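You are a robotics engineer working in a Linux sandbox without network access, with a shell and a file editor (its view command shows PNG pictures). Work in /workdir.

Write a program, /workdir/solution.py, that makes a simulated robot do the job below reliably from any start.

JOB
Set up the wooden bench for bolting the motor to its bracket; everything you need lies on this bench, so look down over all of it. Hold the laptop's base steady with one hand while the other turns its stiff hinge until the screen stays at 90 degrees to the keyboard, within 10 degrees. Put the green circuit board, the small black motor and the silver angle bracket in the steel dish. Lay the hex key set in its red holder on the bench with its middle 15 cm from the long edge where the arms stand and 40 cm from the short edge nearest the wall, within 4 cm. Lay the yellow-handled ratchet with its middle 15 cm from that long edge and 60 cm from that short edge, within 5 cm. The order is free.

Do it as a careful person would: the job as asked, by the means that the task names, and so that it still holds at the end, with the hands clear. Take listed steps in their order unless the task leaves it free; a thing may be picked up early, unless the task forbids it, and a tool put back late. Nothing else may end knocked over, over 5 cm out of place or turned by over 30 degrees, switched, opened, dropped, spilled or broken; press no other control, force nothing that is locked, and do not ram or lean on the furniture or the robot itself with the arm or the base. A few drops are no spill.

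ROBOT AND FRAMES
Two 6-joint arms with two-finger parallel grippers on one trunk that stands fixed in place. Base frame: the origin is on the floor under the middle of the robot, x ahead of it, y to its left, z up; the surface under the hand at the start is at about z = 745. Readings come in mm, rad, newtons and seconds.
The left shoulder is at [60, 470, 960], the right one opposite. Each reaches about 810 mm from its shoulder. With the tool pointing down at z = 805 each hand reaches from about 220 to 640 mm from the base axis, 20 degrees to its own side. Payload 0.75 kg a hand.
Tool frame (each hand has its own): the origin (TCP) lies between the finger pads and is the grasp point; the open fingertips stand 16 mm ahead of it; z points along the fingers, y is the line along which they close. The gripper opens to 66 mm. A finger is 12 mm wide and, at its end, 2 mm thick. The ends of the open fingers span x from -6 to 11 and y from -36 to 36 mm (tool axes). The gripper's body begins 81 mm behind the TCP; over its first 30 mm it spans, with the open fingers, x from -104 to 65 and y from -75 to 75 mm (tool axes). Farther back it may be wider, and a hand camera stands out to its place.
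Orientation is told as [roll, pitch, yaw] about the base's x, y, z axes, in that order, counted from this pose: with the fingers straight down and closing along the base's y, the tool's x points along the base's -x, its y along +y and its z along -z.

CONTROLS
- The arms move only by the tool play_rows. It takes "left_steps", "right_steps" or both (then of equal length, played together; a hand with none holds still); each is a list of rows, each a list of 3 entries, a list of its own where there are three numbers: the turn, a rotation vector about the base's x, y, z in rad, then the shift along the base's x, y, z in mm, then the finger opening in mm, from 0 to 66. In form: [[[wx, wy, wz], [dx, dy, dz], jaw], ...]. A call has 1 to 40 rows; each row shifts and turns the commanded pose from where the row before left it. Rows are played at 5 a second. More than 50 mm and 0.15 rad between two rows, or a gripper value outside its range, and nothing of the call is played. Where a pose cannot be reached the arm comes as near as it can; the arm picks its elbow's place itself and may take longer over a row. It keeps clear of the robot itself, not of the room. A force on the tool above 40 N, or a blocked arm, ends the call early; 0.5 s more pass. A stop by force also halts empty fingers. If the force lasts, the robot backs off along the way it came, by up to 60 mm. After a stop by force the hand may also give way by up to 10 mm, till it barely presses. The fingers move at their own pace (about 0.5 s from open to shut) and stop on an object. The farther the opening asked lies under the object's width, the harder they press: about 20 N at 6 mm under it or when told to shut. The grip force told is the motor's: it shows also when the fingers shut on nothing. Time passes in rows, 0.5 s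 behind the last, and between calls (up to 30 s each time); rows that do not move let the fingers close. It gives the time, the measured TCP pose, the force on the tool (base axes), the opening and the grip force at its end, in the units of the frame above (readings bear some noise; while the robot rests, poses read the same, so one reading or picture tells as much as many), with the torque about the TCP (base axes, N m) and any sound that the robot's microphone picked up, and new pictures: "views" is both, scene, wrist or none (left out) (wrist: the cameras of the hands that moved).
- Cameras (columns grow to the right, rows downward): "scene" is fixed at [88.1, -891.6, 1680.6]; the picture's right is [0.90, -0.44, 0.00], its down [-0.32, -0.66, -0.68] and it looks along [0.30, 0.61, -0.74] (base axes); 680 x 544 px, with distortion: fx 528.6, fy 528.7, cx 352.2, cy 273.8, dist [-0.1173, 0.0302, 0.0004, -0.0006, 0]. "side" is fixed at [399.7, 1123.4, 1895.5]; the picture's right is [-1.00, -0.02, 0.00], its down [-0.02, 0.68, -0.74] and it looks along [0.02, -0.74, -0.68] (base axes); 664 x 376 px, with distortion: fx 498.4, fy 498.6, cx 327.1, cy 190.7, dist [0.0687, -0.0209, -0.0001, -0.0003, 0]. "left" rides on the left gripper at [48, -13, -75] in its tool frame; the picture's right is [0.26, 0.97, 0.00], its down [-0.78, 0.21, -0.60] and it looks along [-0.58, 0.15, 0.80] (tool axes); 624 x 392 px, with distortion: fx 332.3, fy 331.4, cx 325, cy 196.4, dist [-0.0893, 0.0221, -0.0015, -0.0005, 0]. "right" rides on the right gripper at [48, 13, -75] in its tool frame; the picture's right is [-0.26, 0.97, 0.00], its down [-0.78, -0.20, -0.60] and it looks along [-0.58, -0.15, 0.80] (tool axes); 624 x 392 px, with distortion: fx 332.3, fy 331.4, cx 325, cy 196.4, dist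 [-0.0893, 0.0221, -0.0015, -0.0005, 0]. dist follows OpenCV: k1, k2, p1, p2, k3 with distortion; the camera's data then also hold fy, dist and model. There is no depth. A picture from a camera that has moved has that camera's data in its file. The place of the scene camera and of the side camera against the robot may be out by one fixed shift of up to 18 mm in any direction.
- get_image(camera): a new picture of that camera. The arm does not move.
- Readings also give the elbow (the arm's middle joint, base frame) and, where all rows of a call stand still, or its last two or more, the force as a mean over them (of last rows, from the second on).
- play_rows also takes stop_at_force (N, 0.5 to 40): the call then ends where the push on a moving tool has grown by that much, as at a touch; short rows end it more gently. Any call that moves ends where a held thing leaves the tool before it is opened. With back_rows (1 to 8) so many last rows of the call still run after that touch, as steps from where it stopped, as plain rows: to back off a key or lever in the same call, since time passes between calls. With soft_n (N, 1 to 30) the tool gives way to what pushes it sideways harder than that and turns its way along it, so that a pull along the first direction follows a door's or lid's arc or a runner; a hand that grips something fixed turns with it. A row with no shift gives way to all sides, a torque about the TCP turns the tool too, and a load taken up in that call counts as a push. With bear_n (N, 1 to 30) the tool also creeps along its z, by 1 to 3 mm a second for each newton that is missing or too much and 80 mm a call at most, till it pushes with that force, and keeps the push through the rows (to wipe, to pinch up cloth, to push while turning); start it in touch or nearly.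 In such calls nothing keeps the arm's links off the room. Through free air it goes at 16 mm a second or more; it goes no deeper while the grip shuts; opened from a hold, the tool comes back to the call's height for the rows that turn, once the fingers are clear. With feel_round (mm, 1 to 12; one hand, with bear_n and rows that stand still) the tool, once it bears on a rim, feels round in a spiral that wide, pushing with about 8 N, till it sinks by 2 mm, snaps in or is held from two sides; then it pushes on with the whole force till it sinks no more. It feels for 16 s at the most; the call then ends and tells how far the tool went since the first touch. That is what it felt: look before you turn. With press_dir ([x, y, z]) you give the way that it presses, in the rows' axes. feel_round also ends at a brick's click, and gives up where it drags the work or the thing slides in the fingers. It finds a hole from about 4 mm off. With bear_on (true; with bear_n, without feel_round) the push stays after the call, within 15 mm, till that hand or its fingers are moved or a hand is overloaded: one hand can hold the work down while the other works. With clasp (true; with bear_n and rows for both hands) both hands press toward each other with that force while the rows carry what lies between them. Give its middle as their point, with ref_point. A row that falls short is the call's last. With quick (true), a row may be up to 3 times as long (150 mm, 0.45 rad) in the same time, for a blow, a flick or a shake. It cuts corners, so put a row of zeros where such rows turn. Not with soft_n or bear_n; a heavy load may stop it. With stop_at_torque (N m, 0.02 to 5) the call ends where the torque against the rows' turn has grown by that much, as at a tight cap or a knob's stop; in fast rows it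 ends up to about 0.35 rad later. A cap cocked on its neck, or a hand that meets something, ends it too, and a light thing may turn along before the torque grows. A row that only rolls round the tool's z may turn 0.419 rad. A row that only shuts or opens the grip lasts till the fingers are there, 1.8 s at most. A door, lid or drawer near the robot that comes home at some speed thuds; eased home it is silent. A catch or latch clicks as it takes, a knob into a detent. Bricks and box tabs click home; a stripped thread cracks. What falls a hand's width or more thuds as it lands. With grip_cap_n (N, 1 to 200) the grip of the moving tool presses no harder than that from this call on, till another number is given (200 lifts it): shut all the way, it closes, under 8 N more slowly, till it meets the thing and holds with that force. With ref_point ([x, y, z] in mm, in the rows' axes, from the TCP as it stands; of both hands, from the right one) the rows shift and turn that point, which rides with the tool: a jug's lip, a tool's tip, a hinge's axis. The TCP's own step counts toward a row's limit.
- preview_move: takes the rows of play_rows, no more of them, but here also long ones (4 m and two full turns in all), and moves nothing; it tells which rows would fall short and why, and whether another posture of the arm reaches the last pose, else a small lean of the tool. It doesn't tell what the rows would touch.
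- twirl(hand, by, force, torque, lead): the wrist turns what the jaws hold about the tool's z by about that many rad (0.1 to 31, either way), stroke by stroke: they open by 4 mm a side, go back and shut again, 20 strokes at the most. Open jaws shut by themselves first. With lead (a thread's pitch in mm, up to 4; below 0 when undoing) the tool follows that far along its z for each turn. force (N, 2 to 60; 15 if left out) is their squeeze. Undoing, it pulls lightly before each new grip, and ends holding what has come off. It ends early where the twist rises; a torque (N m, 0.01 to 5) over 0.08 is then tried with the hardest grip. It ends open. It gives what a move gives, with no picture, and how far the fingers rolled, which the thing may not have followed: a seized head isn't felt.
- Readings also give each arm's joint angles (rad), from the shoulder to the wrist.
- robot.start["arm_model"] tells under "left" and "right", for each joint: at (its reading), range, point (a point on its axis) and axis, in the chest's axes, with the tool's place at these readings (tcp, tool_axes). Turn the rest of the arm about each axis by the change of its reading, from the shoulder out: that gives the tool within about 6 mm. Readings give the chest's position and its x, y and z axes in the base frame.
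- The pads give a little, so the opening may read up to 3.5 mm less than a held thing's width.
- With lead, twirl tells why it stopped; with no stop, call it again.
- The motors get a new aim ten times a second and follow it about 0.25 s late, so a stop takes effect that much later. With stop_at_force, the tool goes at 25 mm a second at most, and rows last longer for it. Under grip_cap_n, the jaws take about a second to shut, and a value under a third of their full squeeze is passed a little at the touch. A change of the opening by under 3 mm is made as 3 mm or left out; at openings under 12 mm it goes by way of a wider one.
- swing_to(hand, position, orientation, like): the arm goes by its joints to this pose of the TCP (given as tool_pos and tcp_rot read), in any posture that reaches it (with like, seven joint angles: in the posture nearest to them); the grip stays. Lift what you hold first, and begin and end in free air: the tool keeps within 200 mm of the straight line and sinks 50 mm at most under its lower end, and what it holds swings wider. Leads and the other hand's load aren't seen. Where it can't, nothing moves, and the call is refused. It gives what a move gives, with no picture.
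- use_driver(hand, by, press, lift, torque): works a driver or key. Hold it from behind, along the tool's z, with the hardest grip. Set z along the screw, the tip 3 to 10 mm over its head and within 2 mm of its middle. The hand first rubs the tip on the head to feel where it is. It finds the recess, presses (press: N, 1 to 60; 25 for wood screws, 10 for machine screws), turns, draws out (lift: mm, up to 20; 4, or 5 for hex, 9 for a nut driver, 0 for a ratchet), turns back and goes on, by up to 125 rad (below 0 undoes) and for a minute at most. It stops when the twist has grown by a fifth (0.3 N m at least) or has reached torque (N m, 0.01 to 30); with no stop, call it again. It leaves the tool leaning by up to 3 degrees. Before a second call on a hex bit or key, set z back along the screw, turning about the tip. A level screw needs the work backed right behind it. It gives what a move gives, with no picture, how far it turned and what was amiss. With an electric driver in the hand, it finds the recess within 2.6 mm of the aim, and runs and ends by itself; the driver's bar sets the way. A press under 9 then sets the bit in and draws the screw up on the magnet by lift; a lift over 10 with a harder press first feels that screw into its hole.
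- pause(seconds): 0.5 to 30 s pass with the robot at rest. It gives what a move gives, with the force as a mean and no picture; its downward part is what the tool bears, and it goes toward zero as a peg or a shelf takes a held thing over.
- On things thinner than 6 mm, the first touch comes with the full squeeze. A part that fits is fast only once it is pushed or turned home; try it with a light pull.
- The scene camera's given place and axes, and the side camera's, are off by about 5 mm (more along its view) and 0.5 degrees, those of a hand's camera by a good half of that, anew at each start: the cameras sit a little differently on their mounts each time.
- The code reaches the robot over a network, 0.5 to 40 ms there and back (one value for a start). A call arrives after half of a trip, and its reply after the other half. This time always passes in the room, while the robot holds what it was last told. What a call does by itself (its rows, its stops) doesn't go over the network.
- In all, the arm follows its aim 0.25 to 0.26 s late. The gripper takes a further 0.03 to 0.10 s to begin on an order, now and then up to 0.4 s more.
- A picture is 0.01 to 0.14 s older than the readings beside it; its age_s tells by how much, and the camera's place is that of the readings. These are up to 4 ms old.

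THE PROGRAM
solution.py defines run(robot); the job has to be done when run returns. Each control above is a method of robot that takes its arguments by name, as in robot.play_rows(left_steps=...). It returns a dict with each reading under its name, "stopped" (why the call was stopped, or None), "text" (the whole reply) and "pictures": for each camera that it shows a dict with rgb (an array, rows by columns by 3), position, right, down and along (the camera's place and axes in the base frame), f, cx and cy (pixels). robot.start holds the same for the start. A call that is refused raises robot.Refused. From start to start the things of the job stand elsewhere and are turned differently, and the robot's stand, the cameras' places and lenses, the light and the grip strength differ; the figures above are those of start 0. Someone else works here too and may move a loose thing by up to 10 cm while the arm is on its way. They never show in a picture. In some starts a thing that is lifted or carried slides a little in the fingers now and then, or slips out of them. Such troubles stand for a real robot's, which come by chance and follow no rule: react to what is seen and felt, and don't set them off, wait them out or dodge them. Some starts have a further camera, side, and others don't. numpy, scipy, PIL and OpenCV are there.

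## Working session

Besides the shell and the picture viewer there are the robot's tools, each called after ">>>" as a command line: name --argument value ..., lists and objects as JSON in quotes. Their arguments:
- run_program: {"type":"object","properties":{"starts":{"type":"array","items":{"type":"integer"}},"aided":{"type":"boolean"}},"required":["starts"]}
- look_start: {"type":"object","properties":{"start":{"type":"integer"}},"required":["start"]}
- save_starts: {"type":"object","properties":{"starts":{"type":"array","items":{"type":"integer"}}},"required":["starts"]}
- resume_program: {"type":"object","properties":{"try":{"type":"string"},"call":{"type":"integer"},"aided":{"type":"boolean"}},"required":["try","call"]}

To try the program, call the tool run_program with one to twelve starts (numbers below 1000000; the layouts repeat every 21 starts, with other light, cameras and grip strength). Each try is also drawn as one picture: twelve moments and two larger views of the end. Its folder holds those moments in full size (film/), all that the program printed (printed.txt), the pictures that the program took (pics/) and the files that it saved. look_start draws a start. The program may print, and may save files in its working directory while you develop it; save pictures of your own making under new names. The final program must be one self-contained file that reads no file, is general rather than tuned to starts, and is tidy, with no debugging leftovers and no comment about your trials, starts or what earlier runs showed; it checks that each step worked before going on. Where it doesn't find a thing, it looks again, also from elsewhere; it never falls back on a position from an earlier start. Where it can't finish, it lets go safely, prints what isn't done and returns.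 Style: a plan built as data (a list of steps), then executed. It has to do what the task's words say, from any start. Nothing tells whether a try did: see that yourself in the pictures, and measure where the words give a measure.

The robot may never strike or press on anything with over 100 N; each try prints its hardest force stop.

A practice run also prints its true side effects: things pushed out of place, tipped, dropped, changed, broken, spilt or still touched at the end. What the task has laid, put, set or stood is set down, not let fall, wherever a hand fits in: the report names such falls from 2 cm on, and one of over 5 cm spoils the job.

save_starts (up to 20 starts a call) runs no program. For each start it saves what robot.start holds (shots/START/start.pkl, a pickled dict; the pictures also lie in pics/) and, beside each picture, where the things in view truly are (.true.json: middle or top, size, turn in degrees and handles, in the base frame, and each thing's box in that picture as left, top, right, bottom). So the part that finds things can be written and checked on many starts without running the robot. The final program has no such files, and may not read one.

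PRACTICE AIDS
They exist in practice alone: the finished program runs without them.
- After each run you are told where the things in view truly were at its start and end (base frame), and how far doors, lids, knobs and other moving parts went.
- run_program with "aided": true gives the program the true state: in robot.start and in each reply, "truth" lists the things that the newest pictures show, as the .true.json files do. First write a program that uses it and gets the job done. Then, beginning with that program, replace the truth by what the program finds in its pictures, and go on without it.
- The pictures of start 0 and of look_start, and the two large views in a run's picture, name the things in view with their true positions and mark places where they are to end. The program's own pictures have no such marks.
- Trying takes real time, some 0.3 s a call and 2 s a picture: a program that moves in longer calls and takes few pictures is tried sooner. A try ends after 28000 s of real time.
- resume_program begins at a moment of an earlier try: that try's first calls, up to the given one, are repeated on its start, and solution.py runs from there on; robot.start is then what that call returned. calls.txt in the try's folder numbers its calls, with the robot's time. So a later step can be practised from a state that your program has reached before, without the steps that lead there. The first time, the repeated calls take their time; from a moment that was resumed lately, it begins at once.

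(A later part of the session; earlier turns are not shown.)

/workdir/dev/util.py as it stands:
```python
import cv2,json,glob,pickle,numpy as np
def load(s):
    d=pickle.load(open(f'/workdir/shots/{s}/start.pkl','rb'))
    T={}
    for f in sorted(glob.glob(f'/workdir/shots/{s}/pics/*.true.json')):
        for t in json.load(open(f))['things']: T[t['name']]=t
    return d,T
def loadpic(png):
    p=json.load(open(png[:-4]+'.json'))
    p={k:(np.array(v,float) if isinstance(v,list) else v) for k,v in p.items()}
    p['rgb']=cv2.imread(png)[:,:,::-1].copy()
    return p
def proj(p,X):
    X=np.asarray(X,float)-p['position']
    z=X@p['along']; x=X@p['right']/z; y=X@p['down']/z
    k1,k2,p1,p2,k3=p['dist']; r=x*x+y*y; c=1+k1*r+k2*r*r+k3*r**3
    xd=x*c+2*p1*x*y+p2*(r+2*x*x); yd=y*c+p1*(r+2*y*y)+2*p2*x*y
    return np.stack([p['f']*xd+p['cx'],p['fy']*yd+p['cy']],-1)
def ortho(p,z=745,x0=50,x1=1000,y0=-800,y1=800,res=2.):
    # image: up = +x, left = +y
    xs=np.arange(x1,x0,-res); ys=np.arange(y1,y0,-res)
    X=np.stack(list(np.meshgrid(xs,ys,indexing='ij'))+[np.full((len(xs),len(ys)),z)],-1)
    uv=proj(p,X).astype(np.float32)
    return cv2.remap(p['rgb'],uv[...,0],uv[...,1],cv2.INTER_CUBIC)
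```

```bash
cd /workdir; cat src/c_view.py
```

```text
# ------------------------------------------------------------------ fitting shapes to pictures

PLAIN_WOOD = np.array([5.05, 0.19, -0.4])       # the bench's lightness and hues in white light
GLARE = 5.4                                     # from this lightness on, its hues are washed out


class View:
    """A picture and its camera. `pose` turns and shifts the camera from where it was told to be."""

    def __init__(self, picture, pivot=None, plane=np.eye(3), pose=np.zeros(6)):
        self.picture = picture
        self.position = np.array(picture["position"], float)
        self.axes = np.array([picture["right"], picture["down"], picture["along"]], float).T
        self.pivot = self.position if pivot is None else pivot
        self.plane, self.pose = plane, np.array(pose, float)
        self.blind = np.zeros(picture["rgb"].shape[:2], np.uint8)     # where the robot shows

    def camera(self, pose=None):
        pose = self.pose if pose is None else pose
        twist = turn(self.plane @ pose[:3])
        return self.pivot + twist @ (self.position - self.pivot) + self.plane @ pose[3:], twist @ self.axes

    def project(self, points, pose=None):
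        """Pixels of points; those behind or far beside the camera land outside the picture."""
        eye, axes = self.camera(pose)
        local = (points - eye) @ axes
        flat = local[..., :2] / np.maximum(local[..., 2:], 0.3 * length(local)[..., None])
        x, y = flat[..., 0], flat[..., 1]
        square = np.minimum(x * x + y * y, 1.6)
        k1, k2, p1, p2, k3 = self.picture["dist"]
        gain = 1 + square * (k1 + square * (k2 + square * k3))
        return np.stack([
            self.picture["cx"] + self.picture["f"] * (x * gain + 2 * p1 * x * y + p2 * (square + 2 * x * x)),
            self.picture["cy"] + self.picture["fy"] * (y * gain + 2 * p2 * x * y + p1 * (square + 2 * y * y))], -1)

    @staticmethod
    def sample(image, pixels, outside=0):
        pixels = np.float32(pixels).reshape(len(pixels), -1, 2)
        return cv2.remap(image, pixels, None, cv2.INTER_LINEAR, borderValue=(outside,) * 4)

    def shows(self, pixels):
        return self.sample(self.blind, pixels, 1).reshape(pixels.shape[:-1]) == 0

    def cover(self, middles, radii):
        """Marks the pixels that these balls take up as blind."""
        eye, axes = self.camera()
        depths = (middles - eye) @ axes[:, 2]
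        for pixel, depth, radius in zip(self.project(middles), depths, radii):
            if depth > radius + 12:
                size = int(self.picture["f"] * (radius + 2.5) / depth)
                cv2.circle(self.blind, pixel.astype(int).tolist(), size, 1, -1)

    @cached_property
    def tones(self):
        return cv2.GaussianBlur(np.sqrt(np.float32(self.picture["rgb"])), (0, 0), 0.8)

    @cached_property
    def evidence(self):
        """For each colour, how much each pixel speaks for it (1) or against it (-1)."""
        def ramp(value, low, high):
            return ((value - low) / (high - low)).clip(0, 1)

        rgb = cv2.GaussianBlur(np.float32(self.picture["rgb"]), (0, 0), 0.7)
        r, g, b = np.log(rgb + 10).transpose(2, 0, 1)
        hues = np.dstack([(r + g + b) / 3, r - g, b - (r + g) / 2])
        pixels = self.project(grid(np.arange(230, 760, 12), np.arange(-480, 480, 12), [BENCH_Z]))
        top = self.sample(hues, pixels)[self.shows(pixels), 0]
        wood = PLAIN_WOOD
        if len(top) > 20:
            top = top[top[:, 0] >= np.percentile(top[:, 0], 90) - 0.8]
            wood = np.median(top[top[:, 2] <= np.percentile(top[:, 2], 75)], 0)
            if wood[0] > GLARE:
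                wood = np.r_[wood[0] + 0.1, PLAIN_WOOD[1:]]
        light, redder, bluer = np.float32(hues - wood).transpose(2, 0, 1)
        glare = ramp(rgb[..., 0], 243, 252)
        pale = (bluer - redder) / 0.59          # 0 on wood, 1 on anything grey
        green = ramp(-redder - 0.3 * bluer.clip(0), 0.16, 0.4)
        red = ramp(redder, 0.15, 0.35)
        yellow = ramp(-bluer - 1.6 * redder, 0.1, 0.22) * (1 - green)
        grey = np.maximum(ramp(pale, 0.35, 0.7) * (1 - glare), ramp(-light, 0.9, 1.4))
        foreign = np.max([grey, green, red, yellow * (1 - glare)], 0)
        grey = grey * (1 - green) * (1 - red)
        woody = (1 - 2 * ramp(pale, 0.05, 0.5)) * ramp(light, -0.9, -0.5) * (1 - glare)
        return np.array([
            woody, 2 * grey * ramp(-light, 0.1, 0.6) - 1, 2 * grey - 1 + glare,
            green + foreign - 1, red + foreign - 1, np.maximum(yellow + foreign - 1, -0.3),
            ramp(bluer, 0.5, 0.7) + foreign - 1, 2 * ramp(light, -0.3, 0.1) * np.maximum(grey, glare) - 1,
            1.3 * foreign - 0.3, -0.6 * foreign, -woody], np.float32)


class Outline:
    """The edges of one thing that one view should show, and where the picture has them."""

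    def __init__(self, view, thing, things):
        self.view, self.thing = view, thing
        eye, _ = view.camera()
        pieces = []
        for part in thing.shape.parts:
            origin, axes = thing.frame_of(part)
            spacing = max(5 * length(eye - origin) / view.picture["f"], np.ptp(part.corners) / 45)
            points, along = part.edge_points(spacing, part.edges_seen((eye - origin) @ axes))
            pieces.append(np.c_[points, along, np.full(len(points), part.on_lid)])
        self.marks = np.vstack(pieces)
        self.marks = self.marks[view.shows(view.project(self.world(thing.pose)))] if len(self.marks) else self.marks
        points = self.world(thing.pose)
        free = np.all([other.met(points, eye, -0.3).min(0) > 1 for other in things], 0)
        self.marks = self.marks[free]
        self.pixels = view.project(points[free])
        along = view.project(self.world(thing.pose, 0.5)) - self.pixels
        self.across = along[:, ::-1] * [1, -1] / (length(along)[:, None] + 1e-9)

    def world(self, pose, ahead=0.0):
        local = self.marks[:, :3] + ahead * self.marks[:, 3:6]
        (origin, axes), (hinge, lid) = frame(pose), lid_frame(pose, pose[LID])
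        return np.where(self.marks[:, 6:] > 0, hinge + local @ lid.T, origin + local @ axes.T)

    def match(self, reach, shift=0):
        """Takes, across each mark, the strongest edge that lies near."""
        steps = np.arange(-reach - 1, reach + 1.1, 0.5)
        pixels = (self.pixels + shift)[:, None] + steps[:, None] * self.across[:, None]
        tones, shown = self.view.sample(self.view.tones, pixels), self.view.shows(pixels)
        rise = length(tones[:, 4:] - tones[:, :-4]) * (shown[:, 4:] & shown[:, :-4])
        peak = rise[:, 1:-1] * (rise[:, 1:-1] >= np.maximum(rise[:, 2:], rise[:, :-2]))
        best = (np.sqrt(peak) * np.exp(-0.7 * (steps[3:-3] / reach) ** 2)).argmax(1)
        rows = np.arange(len(best))
        before, top, after = (rise[rows, best + k] for k in range(3))
        between = (0.25 * (before - after) / np.minimum(before - 2 * top + after, -1e-3)).clip(-0.25, 0.25)
        self.found = pixels[rows, best + 3] + between[:, None] * self.across
        self.trust = ((peak[rows, best] - 0.5) / 1.5).clip(0, 1)

    def misses(self, view_pose, thing_pose):
        return ((self.view.project(self.world(thing_pose), view_pose) - self.found) * self.across).sum(1)

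    def hits(self):
        """For each mark, how surely the picture has an edge just there."""
        self.match(3)
        return self.trust * (np.abs(self.misses(self.view.pose, self.thing.pose)) < 1.5)


def outlines(views, things, among):
    every = [Outline(view, thing, among) for view in views for thing in things]
    return [outline for outline in every if len(outline.marks)]


def adjust(views, things, among, loose, reaches, shift=0):
    """Moves the views and things in `loose`, each entry by about its spread, till the edges fit."""
    start = {item: item.pose.copy() for item in loose}
    entries = [(item, k) for item, spread in loose.items() for k in np.flatnonzero(spread)]
    spreads = np.array([loose[item][k] for item, k in entries], float)
    for reach in reaches:
        gone = np.array([item.pose[k] - start[item][k] for item, k in entries]) / spreads
        slopes, misses, trust = [np.zeros((0, len(entries)))], [[]], [[]]
        for outline in outlines(views, things, among):
            outline.match(reach, shift)
            poses = {outline.view: outline.view.pose, outline.thing: outline.thing.pose}
            misses.append(outline.misses(*poses.values()))
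            slopes.append(np.zeros((len(outline.marks), len(entries))))
            trust.append(outline.trust)
            for column, (item, k) in enumerate(entries):
                if item in poses:
                    nudged = item.pose + 1e-3 * spreads[column] * (np.arange(len(item.pose)) == k)
                    slopes[-1][:, column] = 1e3 * (outline.misses(*{**poses, item: nudged}.values()) - misses[-1])
        slopes, misses, trust = np.vstack(slopes), np.hstack(misses), np.hstack(trust)
        weights = trust / 4
        for _ in range(5):
            step = -np.linalg.solve(slopes.T * weights @ slopes + np.eye(len(entries)),
                                    slopes.T * weights @ misses + gone)
            weights = trust / 4 / (1 + ((misses + slopes @ step) / (reach / 4)) ** 2)
        for (item, k), change in zip(entries, step * spreads):
            item.pose[k] += change
        shift = 0


def align(view, things, among, reach):
    """The shift of the picture, up to `reach` pixels, under which most edges meet."""
    seen = outlines([view], things, among)
    if not seen:
        return 0
    pixels, across = (np.vstack([getattr(o, name) for o in seen]) for name in ("pixels", "across"))
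    shifts = grid(*[np.arange(-reach, reach + 1, 3)] * 2)
    soft = cv2.GaussianBlur(view.tones, (0, 0), 2.0)
    one, other = (pixels + shifts[:, None] + side * across for side in (3, -3))
    rise = length(view.sample(soft, one) - view.sample(soft, other)) * (view.shows(one) & view.shows(other))
    return shifts[(rise.clip(max=6).sum(1) * (1 - 0.2 * (length(shifts) / reach) ** 2)).argmax()]


def plan_points(low, counts, step):
    x, y = np.meshgrid(*(low[k] + step * np.arange(counts[k]) for k in (0, 1)), indexing="ij")
    return np.dstack([x, y, np.full(x.shape, BENCH_Z)])


def scores(view, trials, known, step, shifts):
    """How well trial things (first axis), moved by up to `shifts` steps, suit the colours."""
    eye, _ = view.camera()
    shape, middle = trials[0].shape, trials[0].pose[:2]
    corners = np.vstack([origin + part.corners @ axes.T for trial in trials for part in shape.parts
                         for origin, axes in [trial.frame_of(part)]])
    flat = (eye + (corners - eye) * (eye[2] - BENCH_Z) / (eye[2] - corners[:, 2:]).clip(60))[:, :2]
    flat = flat.clip(middle - 650, middle + 650)
    low = flat.min(0) - 5 * step
    counts = (np.ptp(flat, axis=0) / step).astype(int) + 11
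    points = plan_points(low, counts, step).reshape(-1, 3)
    window = plan_points(low - shifts * step, counts + 2 * shifts, step)
    pixels = view.project(window)
    shown = view.shows(pixels)
    for other in known:
        covered = np.isfinite(other.met(window[shown], eye, 2.5).min(0))
        shown[shown] = (covered | (shape is LAPTOP)) if other.shape is BENCH else ~covered
    around = FLOOR if shape is BENCH else BARE
    colours = np.array([part.colour for part in shape.parts])
    maps = {colour: view.sample(view.evidence[colour], pixels) * shown for colour in {*colours, around}}
    fits, areas = [], []
    for trial in trials:
        met = trial.met(points, eye)
        body = np.isfinite(met.min(0)).reshape(counts)
        painted = np.where(body, colours[met.argmin(0)].reshape(counts), -1)
        painted[(cv2.dilate(np.uint8(body), np.ones((7, 7))) > 0) & ~body] = around
        areas.append(body.sum() + 1)
        fits.append(sum(cv2.matchTemplate(image, np.float32(painted == colour), cv2.TM_CCORR)
                        for colour, image in maps.items()))
    return np.array(fits) / np.mean(areas)


def search(views, shape, poses, known, step, reach, count=1):
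    """The things (with their fit) that suit the colours best, within reach of these poses."""
    trials = [Thing(shape, pose) for pose in poses]
    shifts = (np.broadcast_to(reach, 2) / step).astype(int)
    fits, found = sum(scores(view, trials, known, step, shifts) for view in views), []
    for _ in range(count):
        k, i, j = np.unravel_index(fits.argmax(), fits.shape)
        found.append((fits[k, i, j], Thing(shape, poses[k] + np.r_[step * ([i, j] - shifts), 0, 0, 0])))
        apart = int(40 / step)
        fits[:, max(i - apart, 0):i + apart, max(j - apart, 0):j + apart] = -9
    return found


def varied(pose, yaws, lids=(0,)):
    return pose + grid([0], [0], [0], rad(yaws), rad(lids))


def locate(views, shape, middle, reach, known):
    """The best match (fit, thing) for a shape within reach of a place on the bench."""
    step, yaws, lids = SEARCHES.get(shape.name, (3.5, range(0, 360, 15), [0]))
    rough = search(views, shape, varied(np.r_[middle, 0, 0, 0], yaws, lids), known, step, reach, 3)
    turns = np.linspace(-0.8, 0.8, 7) * np.ptp(yaws[:2]) if len(yaws) > 1 else [0]
    tilts = np.arange(-15, 16, 7.5) if shape is LAPTOP else [0]
    return max((search(views, shape, varied(thing.pose, turns, tilts), known, 0.55 * step, 5 * step)[0]
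                for fit, thing in rough if fit >= min(rough[0][0], 0.6 * rough[0][0])), key=lambda match: match[0])


SEARCHES = {"bench": (12, range(-60, 61, 4), [0]), "laptop": (11, range(0, 360, 10), [60, 95, 130]),
            "dish": (5, [0], [0]), "motor": (3.5, range(0, 90, 15), [0]),
            "ratchet": (4, range(0, 360, 10), [0])}
```

```bash
cd /workdir; cat src/d_arm.py src/e_lid.py
```

```text
# ------------------------------------------------------------------ the arms

UPPER_ARM, FOREARM, WRIST_TO_TCP, FINGERTIP = 305.9, 300.0, 199.8, 16.0
UPPER_ARM_BEND = 0.1974
STRETCH = 596.0                 # farthest that the wrist is sent from the shoulder
JOINT_LOW = np.array([-2.0, -1.7, 0.1, -2.6, 0.22, -2.95])    # the wrist stays bent one way
JOINT_HIGH = np.array([2.0, 1.19, 3.0, 2.6, 2.14, 2.95])
JOINT_SWEEP = np.array([500.0, 500.0, 400.0, 150.0, 200.0, 90.0])     # mm of travel per rad
JOINT_PLAY = np.array([3, 16, 10, 3, 6, 3]) / 1000     # a moving joint trails its aim by this
OPEN, SHUT = 66.0, 0.0

# One finger as balls (x, outward, z, radius), from its sections (z, x from, x to, thickness).
FINGER = np.array([(x, thick / 2, z, thick / 2)
                   for z, x0, x1, thick in ((14, -3, 9, 4), (7, -6, 10, 6), (0, -10, 12, 8),
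                                            (-10, -14, 14, 12), (-20, -18, 17, 16),
                                            (-33, -24, 22, 21), (-47, -30, 26, 25),
                                            (-62, -24, 24, 25))
                   for x in np.linspace(x0 + thick / 2, x1 - thick / 2, 3)])
FINGER_BALLS = 2 * len(FINGER)
# Rail, housing, wrist and camera mounts as balls (x, y, z, radius), with a safety margin.
PALM = np.array([(0, y, -84, 26) for y in np.linspace(-58, 58, 6)]
                + [(0, 0, -110, 36), (0, 0, -140, 38), (0, 0, -170, 40), (0, 0, -200, 44),
                   (-80, -14, -108, 33), (-80, 14, -108, 33), (-45, 0, -118, 22),
                   (54, -12, -83, 22), (54, 12, -83, 22), (30, 0, -86, 16)], float)


class Arm:
    """Kinematics of one arm. Poses are true ones; `fault` is how the readings differ from them."""

    def __init__(self, side):
        self.side = side
        self.sign = 1 if side == "right" else -1
        self.shoulder = np.array([60.0, -470.0 * self.sign, 960.0])
        self.fault = np.zeros(6)        # turn and shift of the tool, in the axes of the arm's plane
        self.load = np.zeros((0, 4))    # balls of the held thing, in tool axes

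    def plane(self, pos):
        return about(2, heading(pos - self.shoulder))

    def to_true(self, pos, rot):
        plane = self.plane(pos)
        return pos + plane @ self.fault[3:], turn(plane @ self.fault[:3]) @ rot

    def to_read(self, pos, rot):
        plane = self.plane(pos - self.plane(pos) @ self.fault[3:])
        return pos - plane @ self.fault[3:], turn(-plane @ self.fault[:3]) @ rot

    def forward(self, joints):
        """Read pose of the tool, and the elbow, at these joint angles."""
        waist, lift, bend, roll, pitch, spin = np.moveaxis(joints, -1, 0)
        base = about(2, self.sign * waist)
        elbow = self.shoulder + UPPER_ARM * (base @ about(1, lift + UPPER_ARM_BEND))[..., 2]
        forearm = base @ about(1, lift + bend)
        rot = forearm @ about(2, self.sign * roll) @ about(1, pitch) @ about(2, self.sign * spin)
        return elbow + FOREARM * forearm[..., 2] + WRIST_TO_TCP * rot[..., 2], rot, elbow

    def solve(self, pos, rot):
        """Joint angles for true poses, and the room left to the limits in mm (below 0: too far)."""
        pos, rot = self.to_read(pos, rot)
        wrist = pos - WRIST_TO_TCP * rot[..., 2] - self.shoulder
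        out, high, far = length(wrist[..., :2]), wrist[..., 2], length(wrist)
        cosine = (UPPER_ARM ** 2 + far ** 2 - FOREARM ** 2) / (2 * UPPER_ARM * far)
        upper = np.arctan2(out, high) - np.arccos(cosine.clip(-1, 1))
        fore = np.arctan2(out - UPPER_ARM * np.sin(upper), high - UPPER_ARM * np.cos(upper))
        rest = inverse(about(2, heading(wrist)) @ about(1, fore)) @ rot
        joints = np.stack([self.sign * heading(wrist), upper - UPPER_ARM_BEND,
                           fore - upper + UPPER_ARM_BEND, self.sign * heading(rest[..., 2]),
                           np.arccos(rest[..., 2, 2].clip(-1, 1)),
                           self.sign * np.arctan2(rest[..., 2, 1], -rest[..., 2, 0])], -1)
        slack = np.minimum(joints - JOINT_LOW, JOINT_HIGH - joints).min(-1)
        return joints, np.minimum(150 * slack, STRETCH - far)

    def tool_balls(self, jaw):
        fingers = [(FINGER + [0, jaw / 2, 0, 0]) * [1, side, 1, 1] for side in (1, -1)]
        return np.vstack(fingers + [self.load, PALM])

    def balls(self, joints, jaw):
        """Middles and radii of balls that cover fingers, load, hand and arm, in that order."""
        pos, rot, elbow = self.forward(joints)
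        pos, rot = self.to_true(pos, rot)
        tool = self.tool_balls(jaw)
        wrist = pos - WRIST_TO_TCP * rot[..., 2]
        links = ([wrist + (elbow - wrist) * t for t in np.linspace(0.12, 1, 8)]
                 + [elbow + (self.shoulder - elbow) * t for t in (0.2, 0.4, 0.6)])
        middles = np.concatenate([pos[..., None, :] + tool[:, :3] @ inverse(rot),
                                  np.stack(links, -2)], -2)
        return middles, np.r_[tool[:, 3], 42, 42, 40, 36, 36, 40, 48, 52, 60, 52, 46]

    def gaps(self, joints, jaw, solids):
        middles, radii = self.balls(joints, jaw)
        return distance(middles, solids) - radii

    def clearance(self, joints, jaw, solids):
        return self.gaps(joints, jaw, solids).min(-1)

    def as_solids(self, joints, jaw):
        middles, radii = self.balls(joints, jaw)
        keep = np.r_[np.arange(1, FINGER_BALLS, 3), np.arange(FINGER_BALLS, len(radii))]
        return [Solid(middles[i], np.eye(3), np.zeros(3), radii[i] + 12) for i in keep]

    def route(self, start, goal, jaw, solids, margin=22.0):
        """Corner points of a short path through joint space that keeps clear of the solids."""
        def between(a, b):
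            return np.linspace(a, b, 2 + int(np.abs(b - a) @ JOINT_SWEEP / 18))

        def room(joints):
            """Clearance beyond the margin, which shrinks toward ends that lie in tight places."""
            away = np.abs(joints[:, None] - ends) @ JOINT_SWEEP
            wanted = np.minimum(margin, (at_ends - 1.5 + 0.08 * away).min(1))
            return self.clearance(joints, jaw, solids) - wanted

        ends = np.array([start, goal])
        at_ends = self.clearance(ends, jaw, solids)
        if room(between(start, goal)).min() > 0:
            return list(ends)
        rng = np.random.default_rng(0)
        for count, spread in ((60, 1.0), (160, 1.8)):
            nodes = start + (goal - start) * rng.uniform(-0.3, 1.3, (count, 1)).clip(0, 1)
            change = spread * rng.normal([0, -0.22, 0, 0, 0, 0], [.2, .22, .3, .1, .1, .1], (count, 6))
            change[:, 4] -= change[:, 1] + change[:, 2]
            nodes = (nodes + change).clip(JOINT_LOW, JOINT_HIGH)
            nodes = np.vstack([ends, nodes[room(nodes) > 0]])
            cost = 60 + length((nodes[:, None] - nodes) * JOINT_SWEEP)
            clear = set()
            for _ in range(4 * count):
                total, before = dijkstra(cost, indices=0, return_predecessors=True)
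                if np.isinf(total[1]):
                    break
                path = [1]
                while path[0] != 0:
                    path.insert(0, before[path[0]])
                for a, b in zip(path, path[1:]):
                    if (a, b) not in clear and room(between(nodes[a], nodes[b])).min() <= 0:
                        cost[a, b] = cost[b, a] = 0
                        break
                    clear.add((a, b))
                else:
                    return list(nodes[path])
        raise Trouble(f"no clear way for the {self.side} hand")


class Hand(Arm):
    """An arm of the robot itself: moves it and keeps its newest readings."""

    def __init__(self, robot, side, readings):
        super().__init__(side)
        self.robot = robot
        self.readings = readings        # shared by both hands
        self.jaw = OPEN
        self.lag = np.zeros(6)          # how far each joint's aim lies from its reading

    def reading(self, name):
        return np.array(self.readings[f"{self.side}_{name}"], float)

    @property
    def joints(self):
        return np.delete(self.reading("joint angles"), 2)

    @property
    def read_pose(self):
        rot = Rotation.from_euler("xyz", self.reading("tcp_rot")).as_matrix() @ TOOL_DOWN
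        return self.reading("tool_pos"), rot

    @property
    def pose(self):
        return self.to_true(*self.read_pose)

    @property
    def width(self):
        return float(self.reading("grip_width"))

    def play(self, rows, **options):
        """Plays rows of (turn, shift); returns why they were stopped, or None."""
        rows = [[np.asarray(w, float).tolist(), np.asarray(d, float).tolist(), float(self.jaw)]
                for w, d in rows]
        for first in range(0, len(rows), 40):
            try:
                reply = self.robot.play_rows(**{f"{self.side}_steps": rows[first:first + 40]},
                                             **options)
            except self.robot.Refused as refusal:
                raise Trouble(f"the {self.side} hand's move was refused: {refusal}")
            self.readings.update(reply)
            if reply["stopped"]:
                return reply["stopped"]
        return None

    def rest(self, rows=1, **options):
        return self.play([(np.zeros(3), np.zeros(3))] * rows, **options)

    def grip(self, jaw, rows=4):
        self.jaw = jaw
        self.rest(rows)

    def trace(self, corners, pace, pressing=False, **options):
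        """Moves through these joint angles, `pace` mm a row, aiming ahead of each joint's play."""
        path = [self.joints]
        for corner in corners:
            count = 2 + int(np.abs(corner - path[-1]) @ JOINT_SWEEP / 6)
            path.extend(np.linspace(path[-1], corner, count)[1:])
        lags = [self.lag]
        for step in np.diff(path, axis=0):
            most = np.maximum(JOINT_PLAY, lags[-1] * np.sign(step))
            ahead = np.minimum(lags[-1] * np.sign(step) + 10 * np.abs(step), most)
            lags.append(np.where(step == 0, lags[-1], ahead * np.sign(step)))
        aims = np.add(path, lags)
        pos, rot, _ = self.forward(aims)
        rows = np.r_[0, np.cumsum(np.maximum(length(np.diff(pos, axis=0)) / pace,
                                             length(turn_between(rot[:-1], rot[1:])) / 0.13) + 1e-6)]
        marks = np.linspace(0, rows[-1], int(rows[-1]) + 2)
        marks = np.r_[0, marks[1] / 3, marks[1:-1], marks[-1] - marks[1] / 3, marks[-1], marks[-1]]
        pos, rot, _ = self.forward(np.transpose([np.interp(marks, rows, aim) for aim in aims.T]))
        stopped = self.play(zip(turn_between(rot[:-1], rot[1:]), np.diff(pos, axis=0)), **options)
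        self.lag = np.zeros(6) if stopped else aims[-1] - self.joints
        if not pressing:
            self.lag = self.lag.clip(-JOINT_PLAY, JOINT_PLAY)
        if stopped:
            raise Trouble(f"the {self.side} hand was stopped: {stopped}")

    def line(self, pos, rot=None, pace=14.0, **options):
        """Moves straight to a true pose."""
        here, axes = self.pose
        twist = np.zeros(3) if rot is None else turn_between(axes, rot)
        share = np.linspace(0, 1, 2 + int(length(pos - here) / 15 + length(twist) / 0.1))[1:, None]
        joints, slack = self.solve(here + share * (pos - here), turn(share * twist) @ axes)
        if slack[-1] < -15:
            raise Trouble(f"the {self.side} hand does not reach {np.round(pos)}")
        self.trace(joints, pace, **options)

    def settle(self, pos, rot, within=1.8):
        """Takes up what the soft joints leave of a move."""
        for _ in range(4):
            if length(self.pose[0] - pos) < within:
                return
            self.line(pos, rot)

    def travel(self, joints, solids):
        """Goes to these joint angles by a clear way, more slowly with a load."""
        corners = self.route(self.joints, joints, max(self.jaw, self.width), solids)
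        self.trace(corners[1:], 24.0 if len(self.load) else 40.0)

    def go(self, pos, rot, solids):
        joints, slack = self.solve(pos, rot)
        if slack < -6:
            raise Trouble(f"the {self.side} hand does not reach {np.round(pos)}")
        self.travel(joints, solids)

    @property
    def parked(self):
        """Joint angles over the robot's own platform, out of the cameras' way."""
        return np.array([1.62, -0.55, 2.05, 0.0, 1.64, 0.0])


# ------------------------------------------------------------------ planning the laptop

UPRIGHT = np.pi / 2
BENCH_TOP = solid((-500, -1500, 0), (1500, 1500, BENCH_Z))
# Bare places on the palm rest, clear of the keys, the touchpad and the power button.
PALM_REST = grid((-152, -120, -85, 112, 150), (48, 66, 90))


def lid_solid(laptop, angle):
    return solid((-LAPTOP_HALF[0], -4, -LID_HALF_THICK), (LAPTOP_HALF[0], LID_LENGTH, LID_HALF_THICK),
                 *lid_frame(laptop, angle))


def base_solid(laptop):
    return solid((*-LAPTOP_HALF, 0), (*LAPTOP_HALF, DECK), *frame(laptop))


def lid_contact(arm, laptop, angles, spot, rot, face):
    """TCP places at which the shut fingers just touch the lid's back (face 1) or front (-1)."""
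    hinge, axes = lid_frame(laptop, angles)
    pos = hinge + rotate(axes, spot) - FINGERTIP * rot[..., 2]
    fingers = arm.tool_balls(SHUT)[:FINGER_BALLS]
    local = ((pos - hinge)[..., None, :] + fingers[:, :3] @ inverse(rot)) @ axes
    beside = np.hypot((np.abs(local[..., 0]) - LAPTOP_HALF[0]).clip(0),
                      (local[..., 1] - LID_LENGTH).clip(0))
    depth = np.sqrt((fingers[:, 3] ** 2 - beside ** 2).clip(0)) + LID_HALF_THICK - face * local[..., 2]
    back_off = np.where(beside < fingers[:, 3], depth, 0).max(-1)
    return pos + face * back_off[..., None] * axes[..., 2], back_off


def hold_options(arm, laptop, sweep, solids):
    """Ways (merit, pos, rot, joints) to press on the palm rest, clear of the turning lid."""
    spot, lean, toward, spin = grid(range(len(PALM_REST)), rad([0, 15, 28, 38, 46, 53]),
                                    rad(np.arange(-75, 76, 25)), rad([0, 45, -45, 90, -90])).T
    origin, axes = frame(laptop)
    place = PALM_REST[spot.astype(int)]
    tip = origin + np.c_[place, np.full(len(place), DECK + 2)] @ axes.T
    rot = leaning(lean, heading(tip - arm.shoulder) + toward, spin)
    pos = tip - FINGERTIP * rot[..., 2]
    joints, slack = arm.solve(pos[:, None] + np.outer([-8, 0, 50], UP), rot[:, None])
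    inset = np.minimum((LAPTOP_HALF - np.abs(place)).min(1), place[:, 1] - 23)
    merit = 0.5 * slack.min(1).clip(max=25) + 0.5 * inset.clip(max=40) - 12 * lean - 2 * np.abs(spin)
    ok = slack.min(1) > 2
    gap = arm.clearance(joints[ok, 1:], SHUT, solids + [lid_solid(laptop, a) for a in sweep]).min(1)
    palm = arm.gaps(joints[ok, 1], SHUT, [base_solid(laptop), BENCH_TOP])[:, FINGER_BALLS:].min(1)
    gap = np.minimum(gap, palm + 12)
    merit[~ok] = -np.inf
    merit[ok] += np.where(gap > 0, gap.clip(max=35), -np.inf)
    return [(merit[i], pos[i], rot[i], joints[i, 1]) for i in best_first(merit, 60)]


def push_options(arm, laptop, sweep, face, solids):
    """Ways (merit, spot, rot, joints) to push the lid through the sweep near its top edge."""
    along, lean, toward, spin = grid(np.linspace(-155, 155, 7), rad([0, 20, 35, 50, 65, 80]),
                                     rad(np.arange(-90, 91, 22.5)), rad([0, 90, -90, 165])).T
    spot = np.c_[along, np.full(len(along), LID_LENGTH - 30), np.zeros(len(along))]
    hinge, axes = lid_frame(laptop, np.mean(sweep))
    rot = leaning(lean, heading(hinge + spot @ axes.T - arm.shoulder) + toward, spin)
    angles = np.r_[sweep[0] + face * 0.16, sweep]
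    pos, back_off = lid_contact(arm, laptop, angles, spot[:, None], rot[:, None], face)
    joints, slack = arm.solve(pos, rot[:, None])
    merit = 0.5 * slack.min(1).clip(max=25) - 0.7 * back_off[:, 1:].max(1) - 2 * np.abs(spin)
    ok = (slack.min(1) > 2) & (back_off[:, 1:].max(1) < 28)
    gap = arm.clearance(joints[ok], SHUT, solids + [base_solid(laptop), BENCH_TOP]).min(1)
    for k, angle in enumerate(np.r_[sweep[0], sweep]):
        gaps = arm.gaps(joints[ok, k], SHUT, [lid_solid(laptop, angle)])
        gap = np.minimum(gap, gaps[:, FINGER_BALLS if k else 0:].min(1) + 8)
    merit[~ok] = -np.inf
    merit[ok] += np.where(gap > 8, gap.clip(max=35), -np.inf)
    return [(merit[i], spot[i], rot[i], joints[i]) for i in best_first(merit, 120)]


def plan_lid(arms, laptop, solids):
    """Chooses which hand holds the base and where, and where the other pushes the lid."""
    face = 1 if laptop[LID] > UPRIGHT else -1
    sweep = np.linspace(laptop[LID], UPRIGHT - face * rad(3), 5)
    best, best_merit = None, -np.inf
    for holder, pusher in (arms, arms[::-1]):
        pushes = push_options(pusher, laptop, sweep, face, solids)
        if not pushes:
            continue
        push_merit = np.array([push[0] for push in pushes])
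        middles, radii = pusher.balls(np.array([push[3] for push in pushes]), SHUT)
        for merit, pos, rot, joints in hold_options(holder, laptop, sweep, solids):
            if merit + push_merit[0] + 30 <= best_merit:
                break
            gap = (distance(middles, holder.as_solids(joints, SHUT)) - radii).min((1, 2))
            total = merit + push_merit + np.where(gap > 5, gap.clip(max=30), -np.inf)
            if total.max() > best_merit:
                _, spot, push_rot, _ = pushes[total.argmax()]
                best, best_merit = (holder, pos, rot, pusher, spot, push_rot, face), total.max()
    if best is None:
        raise Trouble("no way to reach the laptop with both hands")
    return best
```

```bash
cd /workdir; cat src/f_moves.py; cat dev/v6.py dev/tr.py dev/p1.py
```

```text
# ------------------------------------------------------------------ planning to move a thing

LOOK = np.array([28.0, 0.0, -85.0])     # tool axes: from here the hand's camera sees the grasp point
HOVER = np.array([0.0, 0.0, -38.0])
# Poses in the dish: the board and the bracket side by side, the motor on the bracket's foot.
PACKING = {BOARD.name: (0, -17, 6, 0), BRACKET.name: (-2, 26, 7, 0), MOTOR.name: (-2, 20, 10, 0)}

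Grasp = namedtuple("Grasp", "pos rot width merit")
Move = namedtuple("Move", "hand grasp place final")


def grasps(shape):
    """All ways to take a thing, as arrays in its own axes."""
    which, flip, lean, roll = grid(range(len(shape.grips)), (0, np.pi),
                                   rad([0, 14, -14, 27, -27, 40, -40]), rad([0, 12, -12, 24, -24])).T
    point, closing, width, tips = (np.array(entry)[which.astype(int)] for entry in zip(*shape.grips))
    rot = about(2, rad(closing - 90) + flip) @ about(1, lean) @ about(0, roll) @ TOOL_DOWN
    lowest = (rot[:, 2, ::2] @ FINGER[:, :3:2].T - FINGER[:, 3]).min(1) - np.abs(roll) * width / 2
    slide = (tips - lowest - point[:, 2]) / rot[:, 2, 2]
    return Grasp(point + slide[:, None] * rot[..., 2], rot, width, -14 * lean ** 2 - 120 * np.abs(roll))


def tool_at(pose, grasp):
    origin, axes = frame(pose)
    return origin + rotate(axes, grasp.pos), axes @ grasp.rot


def raised(pose):
    """How far a thing is lifted from this pose; out of the dish it is more."""
    return np.where(pose[..., LIFT] > 0, 62.0, 42.0)


def opening(width, taking):
    return min(OPEN, width + (26 if taking else 9))


def comfort(gap):
    """Merit of a clearance: it rises fast at first, and a touch rules a choice out."""
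    return np.where(gap > 0, -45 * np.exp(-gap.clip(0) / 9), -np.inf)


def rate(arm, shape, poses, solids, taking, wanted=0.0):
    """Merit of each grasp (columns) for taking a thing at, or putting it to, each pose (rows)."""
    ways = grasps(shape)
    merit = wanted + ways.merit / 2 + np.zeros((len(poses), 1))
    rows, columns = np.nonzero(np.isfinite(merit))
    pos, rot = tool_at(poses[rows], Grasp(*(entry[columns] for entry in ways)))
    stations = [pos, pos + UP * raised(poses[rows, None]), pos + rot @ HOVER, pos + rot @ LOOK]
    joints, slack = arm.solve(np.stack(stations[:3 + taking], 1), rot[:, None])
    slack = slack.min(1)
    ok = slack > 0
    merit[rows, columns] += np.where(ok, -14 * np.exp(-slack.clip(0) / 12), -np.inf)
    if solids and ok.any():
        middles, radii = arm.balls(joints[ok], opening(ways.width.max(), taking))
        above = (middles[..., 2] - radii)[..., FINGER_BALLS:].min((1, 2)) - BENCH_Z
        gap = (distance(middles, solids, 90) - radii).min((1, 2))
        merit[rows[ok], columns[ok]] += comfort(np.minimum(gap, above))
    return merit


def room_for(shape, poses, bench, solids, wanted):
    """Merit of bench poses by their distance from other things and from the bench's edges."""
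    origin, axes = frame(poses)
    points = origin[:, None] + Thing(shape).points(25) @ inverse(axes)
    middle, edges = frame(bench.pose)
    inside = (BENCH_HALF - np.abs((points - middle) @ edges)[..., :2]).min(2)
    return comfort((np.minimum(distance(points, solids), 3 * inside).min(1) - 6) * 20 / wanted)


def bench_poses(spots, turns):
    spot, yaw = grid(range(len(spots)), np.arange(turns) * 2 * np.pi / turns).T
    return np.c_[spots[spot.astype(int)], 0 * yaw, yaw, 0 * yaw]


def packed(shape, middle, yaws):
    """The thing's poses in the dish, with the whole packing turned by each of these angles."""
    offset = rotate(about(2, yaws), PACKING[shape.name][:3])
    return np.c_[offset + [*middle, 0], yaws + PACKING[shape.name][3], 0 * yaws]


def plan_move(arms, thing, places, place_merit, bench, solids):
    """The next move that takes a thing to one of the places, or else to where a hand can."""
    def best(merits, poses, final):
        side, row, column = np.unravel_index(np.argmax(merits), merits.shape)
        return Move(arms[side], Grasp(*(entry[column] for entry in grasps(shape))), poses[row], final)

    def rates(poses, taking, wanted, solids=solids):
        return np.array([rate(arm, shape, poses, solids, taking, one) for arm, one in zip(arms, wanted)])

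    def relays(spots, solids):
        first, second = (rates(spots, taking, np.where(far_end > far_end.max() - 14, far_end, -np.inf), solids)
                         for taking, far_end in ((False, take), (True, put.max(1))))
        return first + second.max((0, 2))[:, None]

    shape = thing.shape
    take = rates(thing.pose[None], True, (0, 0))
    put = rates(places, False, [place_merit[:, None]] * 2)
    direct = take + put
    if direct.max() < take.max() + put.max() - 22:
        spots = bench_poses(grid(np.arange(240, 441, 25), np.arange(-125, 126, 25)), 12)
        room = room_for(shape, spots, bench, solids, 60)
        chosen = best_first(room + relays(spots, []).max((0, 2)), 24)
        relay = relays(spots[chosen], solids) + room[chosen, None]
        if relay.max(initial=-np.inf) - 20 > direct.max():
            return best(relay, spots[chosen], False)
    if not np.isfinite(direct.max()):
        raise Trouble(f"no way to reach the {shape.name} and its place")
    return best(direct, places, True)


from tr import *
import time
SPREAD=lambda sh:[10,10,0,.1*(sh is not DISH),.15*(sh is LAPTOP)]
def survey(views):
    known=[Thing(PLATFORM)]; F={}; R={}
    for v in views: adjust([v],known,known,{v:[.006]*3+[9]*3},(8,6,4,3),align(v,known,known,15))
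    for sh in(BENCH,LAPTOP):
        f,t=locate(views,sh,(540,0) if sh is BENCH else known[1].pose[:2],(200,350) if sh is BENCH else (350,520),known); F[sh.name]=f; R[sh.name]=t; known.append(t)
        adjust(views,[t],known,{t:SPREAD(sh)},(7,5,4,3))
    adjust(views,known,known,{**{v:[.003]*3+[4]*3 for v in views},**{t:SPREAD(t.shape) for t in known[1:]}},(4,3))
    def find(sh,known):
        f,t=locate(views,sh,(known[1].pose[0]-60,known[1].pose[1]),(300,540),known)
        adjust(views,[t],known+[t],{t:SPREAD(t.shape)},(3,2)); return f,t
    for sh in(DISH,HEX_KEYS,BOARD,RATCHET):
        f,t=find(sh,known); F[sh.name]=f; R[sh.name]=t
        if f>.1: known.append(t)
    o=[]
    for a,b in((MOTOR,BRACKET),(BRACKET,MOTOR)):
        x=find(a,known); o.append((x,find(b,known+[x[1]])))
    o.sort(key=lambda p:-p[0][0]-p[1][0]); F['margin']=sum(x[0] for x in o[0])-sum(x[0] for x in o[1]) if length(o[0][0][1].pose[:2]-o[1][1][1].pose[:2])>20 else 9
    for f,t in o[0]: F[t.shape.name]=f; R[t.shape.name]=t
    return R,F,known
def report(tag,R,F,T):
    txt=''
    for k,sh in SH.items():
        d=R[sh.name].pose-T[k].pose; per={'motor':np.pi/2,'dish':1e-9,'keys':np.pi,'bench':np.pi}.get(k,2*np.pi); e=length(d[:2]); a=abs(np.degrees(wrap(d[3],per)))
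        txt+=f" {k[:3]} {F[sh.name]*100:.0f}:{e:.0f}/{a:.0f}"+(f"/{np.degrees(d[4]):.0f}" if k=='laptop' else '')+('!!' if e>15 or a>15 else '')
    print(tag,txt,f"m{F['margin']:.2f}",flush=True)
if __name__=='__main__':
  cams=sys.argv[1].split(',')
  for st in sys.argv[2:]:
    t0=time.time(); f=f'runs/013_start{st}/log.pkl'; L=pickle.load(open(f,'rb')); views=[mkview(l) for l in L if l['tag']=='park' and l['cam'] in cams]
    R,F,known=survey(views); report(f'{st} {time.time()-t0:.0f}s',R,F,true(int(st)))
import sys; sys.path.insert(0,'/workdir/dev')
from main import *
import truth as _t, pickle, glob
from util import load, loadpic
cv2.setNumThreads(1)
from mont import mont
np.set_printoptions(precision=1,suppress=True,linewidth=200,threshold=60)
SH={'board':BOARD,'motor':MOTOR,'bracket':BRACKET,'keys':HEX_KEYS,'ratchet':RATCHET,'dish':DISH,'laptop':LAPTOP,'bench':BENCH}
def tothings(P):
    return {k:Thing(SH[k],[p[0],p[1],0,p[2]+(np.pi/2 if k=='bench' else 0),p[3] if len(p)>3 else 0]) for k,p in P.items()}
def true(s):
    T=tothings(_t.layout(s)); T['platform']=Thing(PLATFORM); return T
def which(robot):
    T=_t.poses(robot.start['truth'])
    return min(range(21),key=lambda s:sum(length(_t.layout(s)[k][:2]-T[k][:2]) for k in T if k in _t.layout(s)))
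def draw(v,things,k=1,blind=True):
    im=cv2.resize(v.picture['rgb'][:,:,::-1],None,fx=k,fy=k,interpolation=cv2.INTER_CUBIC)
    if blind:
        c=cv2.findContours(cv2.resize(v.blind,None,fx=k,fy=k,interpolation=0),cv2.RETR_LIST,cv2.CHAIN_APPROX_SIMPLE)[0]; cv2.drawContours(im,c,-1,(255,128,0),1)
    for o in outlines([v],things,things):
        for u,h in zip(o.pixels,o.hits()): cv2.circle(im,(int((u[0]+.5)*k),int((u[1]+.5)*k)),1 if k>1 else 0,(255,255,0) if h>.3 else (255,0,255),-1)
    return im
def truth_of(l):
    T=true(l['layout'])
    for k,t in tothings(_t.poses(l['truth'])).items():
        if k!='laptop' or t.pose[4]: T[k]=t
    return T
def mkview(l,fault=None):
    A={s:Arm(s) for s in('left','right')}; c=l['cam']
    if c in A:
        if fault is not None: A[c].fault=fault
        p=l['read'][c][0]; v=View(l['pic'],p,A[c].plane(p),A[c].fault)
    else: v=View(l['pic'])
    for s,a in A.items(): v.cover(*a.balls(l['joints'][s],l['width'][s]))
    return v
from tr import *
import time
A=[Arm('left'),Arm('right')]
for s in map(int,sys.argv[1:]) if sys.argv[1:] else range(21):
    T=true(s); T['laptop'].pose[LID]=np.pi/2; out=[]; t0=time.time(); yaws=np.arange(24)*np.pi/12; mid=T['dish'].pose[:2]
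    for k in('board','bracket','motor','keys','ratchet'):
        th=T[k]; so=[x for n,t in T.items() if n not in(k,'bench') for x in t.solids()]
        if k=='board':
            pl=packed(th.shape,mid,yaws); pm=sum(np.max([rate(a,sh,packed(sh,mid,yaws),so,False).max(1) for a in A],0) for sh in(BRACKET,MOTOR))
        elif k in('bracket','motor'):
            y=T['board'].pose[YAW]+(np.arange(4)*np.pi/2 if k=='motor' else np.zeros(1)); pl=packed(th.shape,mid,np.array([T['board'].pose[YAW]])).repeat(len(y),0); pl[:,YAW]=y; pm=0*y
        else:
            o,ax=frame(T['bench'].pose); g=(o+ax@[-175,525-(400 if k=='keys' else 600),0])[:2]
            pl=bench_poses(g+grid((0,-12,12),(0,-12,12)),24); pm=room_for(th.shape,pl,T['bench'],so,30)-.5*length(pl[:,:2]-g)
        txt=k[:3]+':'
        for leg in range(3):
            try: m=plan_move(A,th,pl,pm,T['bench'],so)
            except Trouble as e: txt+='FAIL'; break
            G=grasps(th.shape); c=np.abs(G.rot-m.grasp.rot).sum((1,2)).argmin()
            a=rate(m.hand,th.shape,th.pose[None],so,True)[0,c]; b=rate(m.hand,th.shape,m.place[None],so,False)[0,c]
            txt+=f"{m.hand.side[0].upper()}{np.degrees(np.arccos(-m.grasp.rot[2,2])):.0f}{'r' if abs(m.grasp.rot[2,1])>.05 else ''}({a:.0f},{b:.0f})"
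            th.pose=m.place.copy()
            if m.final: break
        out.append(txt)
    print(s,' '.join(out),f'{time.time()-t0:.0f}s',flush=True)
```

```bash
cd /workdir; cat dev/exp3.py dev/truth.py dev/v2.py dev/build.sh; ls dev runs | head -100
```

```text
from tr import *
def run(robot):
    s=which(robot); T=true(s); rd=dict(robot.start); H=[Hand(robot,'left',rd),Hand(robot,'right',rd)]; log=[]
    oth=lambda h:[o for o in H if o is not h][0]
    so=lambda *skip:[x for n,t in T.items() if n not in skip for x in t.solids()]
    env=lambda h:so()+oth(h).as_solids(oth(h).joints,oth(h).width)
    def note(tag,cam,pic,truth,err=None):
        log.append(dict(tag=tag,cam=cam,pic=pic,joints={h.side:h.joints for h in H},width={h.side:h.width for h in H},read={h.side:h.read_pose for h in H},truth=truth,err=err,layout=s))
    def shot(tag,cam,err=None):
        r=robot.get_image(camera=cam); note(tag,cam,r['pictures'][cam],r['truth'],err)
    for c in('left','right'): note('start',c,rd['pictures'][c],rd['truth'])
    for h in H: h.travel(h.parked,env(h))
    shot('park','scene'); shot('park','side')
    for h in H:
        for k in('board','bracket','motor','keys','ratchet','dish'):
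            th=T[k]; sh=BOARD if k=='dish' else th.shape; pose=th.pose if k!='dish' else packed(BOARD,th.pose[:2],np.array([s*1.]))[0]
            m=[rate(a,sh,pose[None],so(k,'bench'),True)[0] for a in H]
            if H[np.argmax([x.max() for x in m])] is not h or not np.isfinite(np.max(m)): continue
            c=m[H.index(h)].argmax(); pos,rot=tool_at(pose,Grasp(*(e[c] for e in grasps(sh)))); h.jaw=opening(sh.grips[0].width,True)
            try:
                h.go(pos+rot@LOOK,rot,env(h)); e1=h.pose[0]-pos-rot@LOOK; shot('look '+k,h.side,e1)
                if k in('board','bracket','dish') or s%2:
                    h.line(pos+rot@(HOVER-[0,0,12])); shot('hover '+k,h.side,h.pose[0]-pos-rot@(HOVER-[0,0,12])); h.line(pos+rot@LOOK)
            except Trouble as e: print(k,e)
        h.travel(h.parked,env(h))
    pickle.dump(log,open('log.pkl','wb'))
import numpy as np, sys; sys.path.insert(0,'/workdir/dev')
from util import load
NAMES={'board':'driver board','motor':'stepper motor','bracket':'angle bracket','keys':'hex key set','ratchet':'ratchet','dish':'steel parts dish','laptop':'laptop','bench':'packing bench'}
def poses(T):
    if isinstance(T,list): T={t['name']:t for t in T}
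    o={}
    for k,n in NAMES.items():
        if n in T:
            t=T[n]; c=t.get('centre') or t['top']; o[k]=np.array([c[0],c[1],np.radians(t['yaw'])])
    if 'laptop' in o and 'laptop lid' in T: o['laptop']=np.r_[o['laptop'],np.radians(T['laptop lid']['now'])]
    return o
_L={}
def layout(s):
    s%=21
    if s not in _L:
        o={}
        for k in range(s,120,21): o.update(poses(load(k)[1]))
        o.setdefault('bench',np.array([475.,-75,-np.pi/2]))
        _L[s]=o
    return dict(_L[s])
SIZE={'board':(70,50,18),'motor':(35,35,58),'bracket':(50,40,30),'keys':(105,36,28),'ratchet':(199,34,32),'dish':(135,135,43)}
from tr import *
out={}; ims=[]
for f in sorted(glob.glob('runs/013_*/log.pkl')):
    L=pickle.load(open(f,'rb')); F={'left':np.zeros(6),'right':np.zeros(6)}; st=f.split('_start')[1][:-8]; txt=''
    for i,l in enumerate(L):
        T=truth_of(l); th=list(T.values()); c=l['cam']
        if c in F:
            v=mkview(l,F[c]); first=l['tag']=='start'
            adjust([v],th,th,{v:[.05]*3+[10]*3 if first else [.02]*3+[6]*3},(12,9,7,5,4,3,3),align(v,th,th,45 if first else 30))
        else:
            v=mkview(l); adjust([v],th,th,{v:[.01]*3+[10]*3},(12,9,6,4,3,3))
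        H=np.hstack([o.hits() for o in outlines([v],th,th)]); h=H.mean(); txt+=f' {h*100:.0f}'
        if c in F and h>.4: F[c]=v.pose
        out[st,i]=(v.pose,h,len(H))
        if st in('3','79') and c in F: ims.append(draw(v,th))
    print(st,txt,flush=True)
pickle.dump(out,open('dev/fits.pkl','wb')); mont(ims[:20],4,'dev/m.png',480)
#!/bin/sh
cd /workdir; cat src/[a-z]_*.py > dev/main.py
dev:
__pycache__
build.sh
cams4.pkl
colours.pkl
exp1.py
exp2.py
exp3.py
fits.pkl
fixedcams.pkl
kin.py
m.png
m2.png
main.py
mont.py
p1.py
rapid.py
t1.py
t2.py
t3.py
t4.py
t5.py
t6.py
t7.py
t8.py
t9.py
tr.py
truth.py
truthlist.py
util.py
v1.py
v2.py
v3.py
v4.py
v5.py
v6.py
v7.py

runs:
003_start17
004_start9
005_start0
006_start4
011_start13
011_start2
011_start4
012_start4
013_start0
013_start1
013_start113
013_start15
013_start17
013_start18
013_start20
013_start27
013_start3
013_start66
013_start79
013_start93
```

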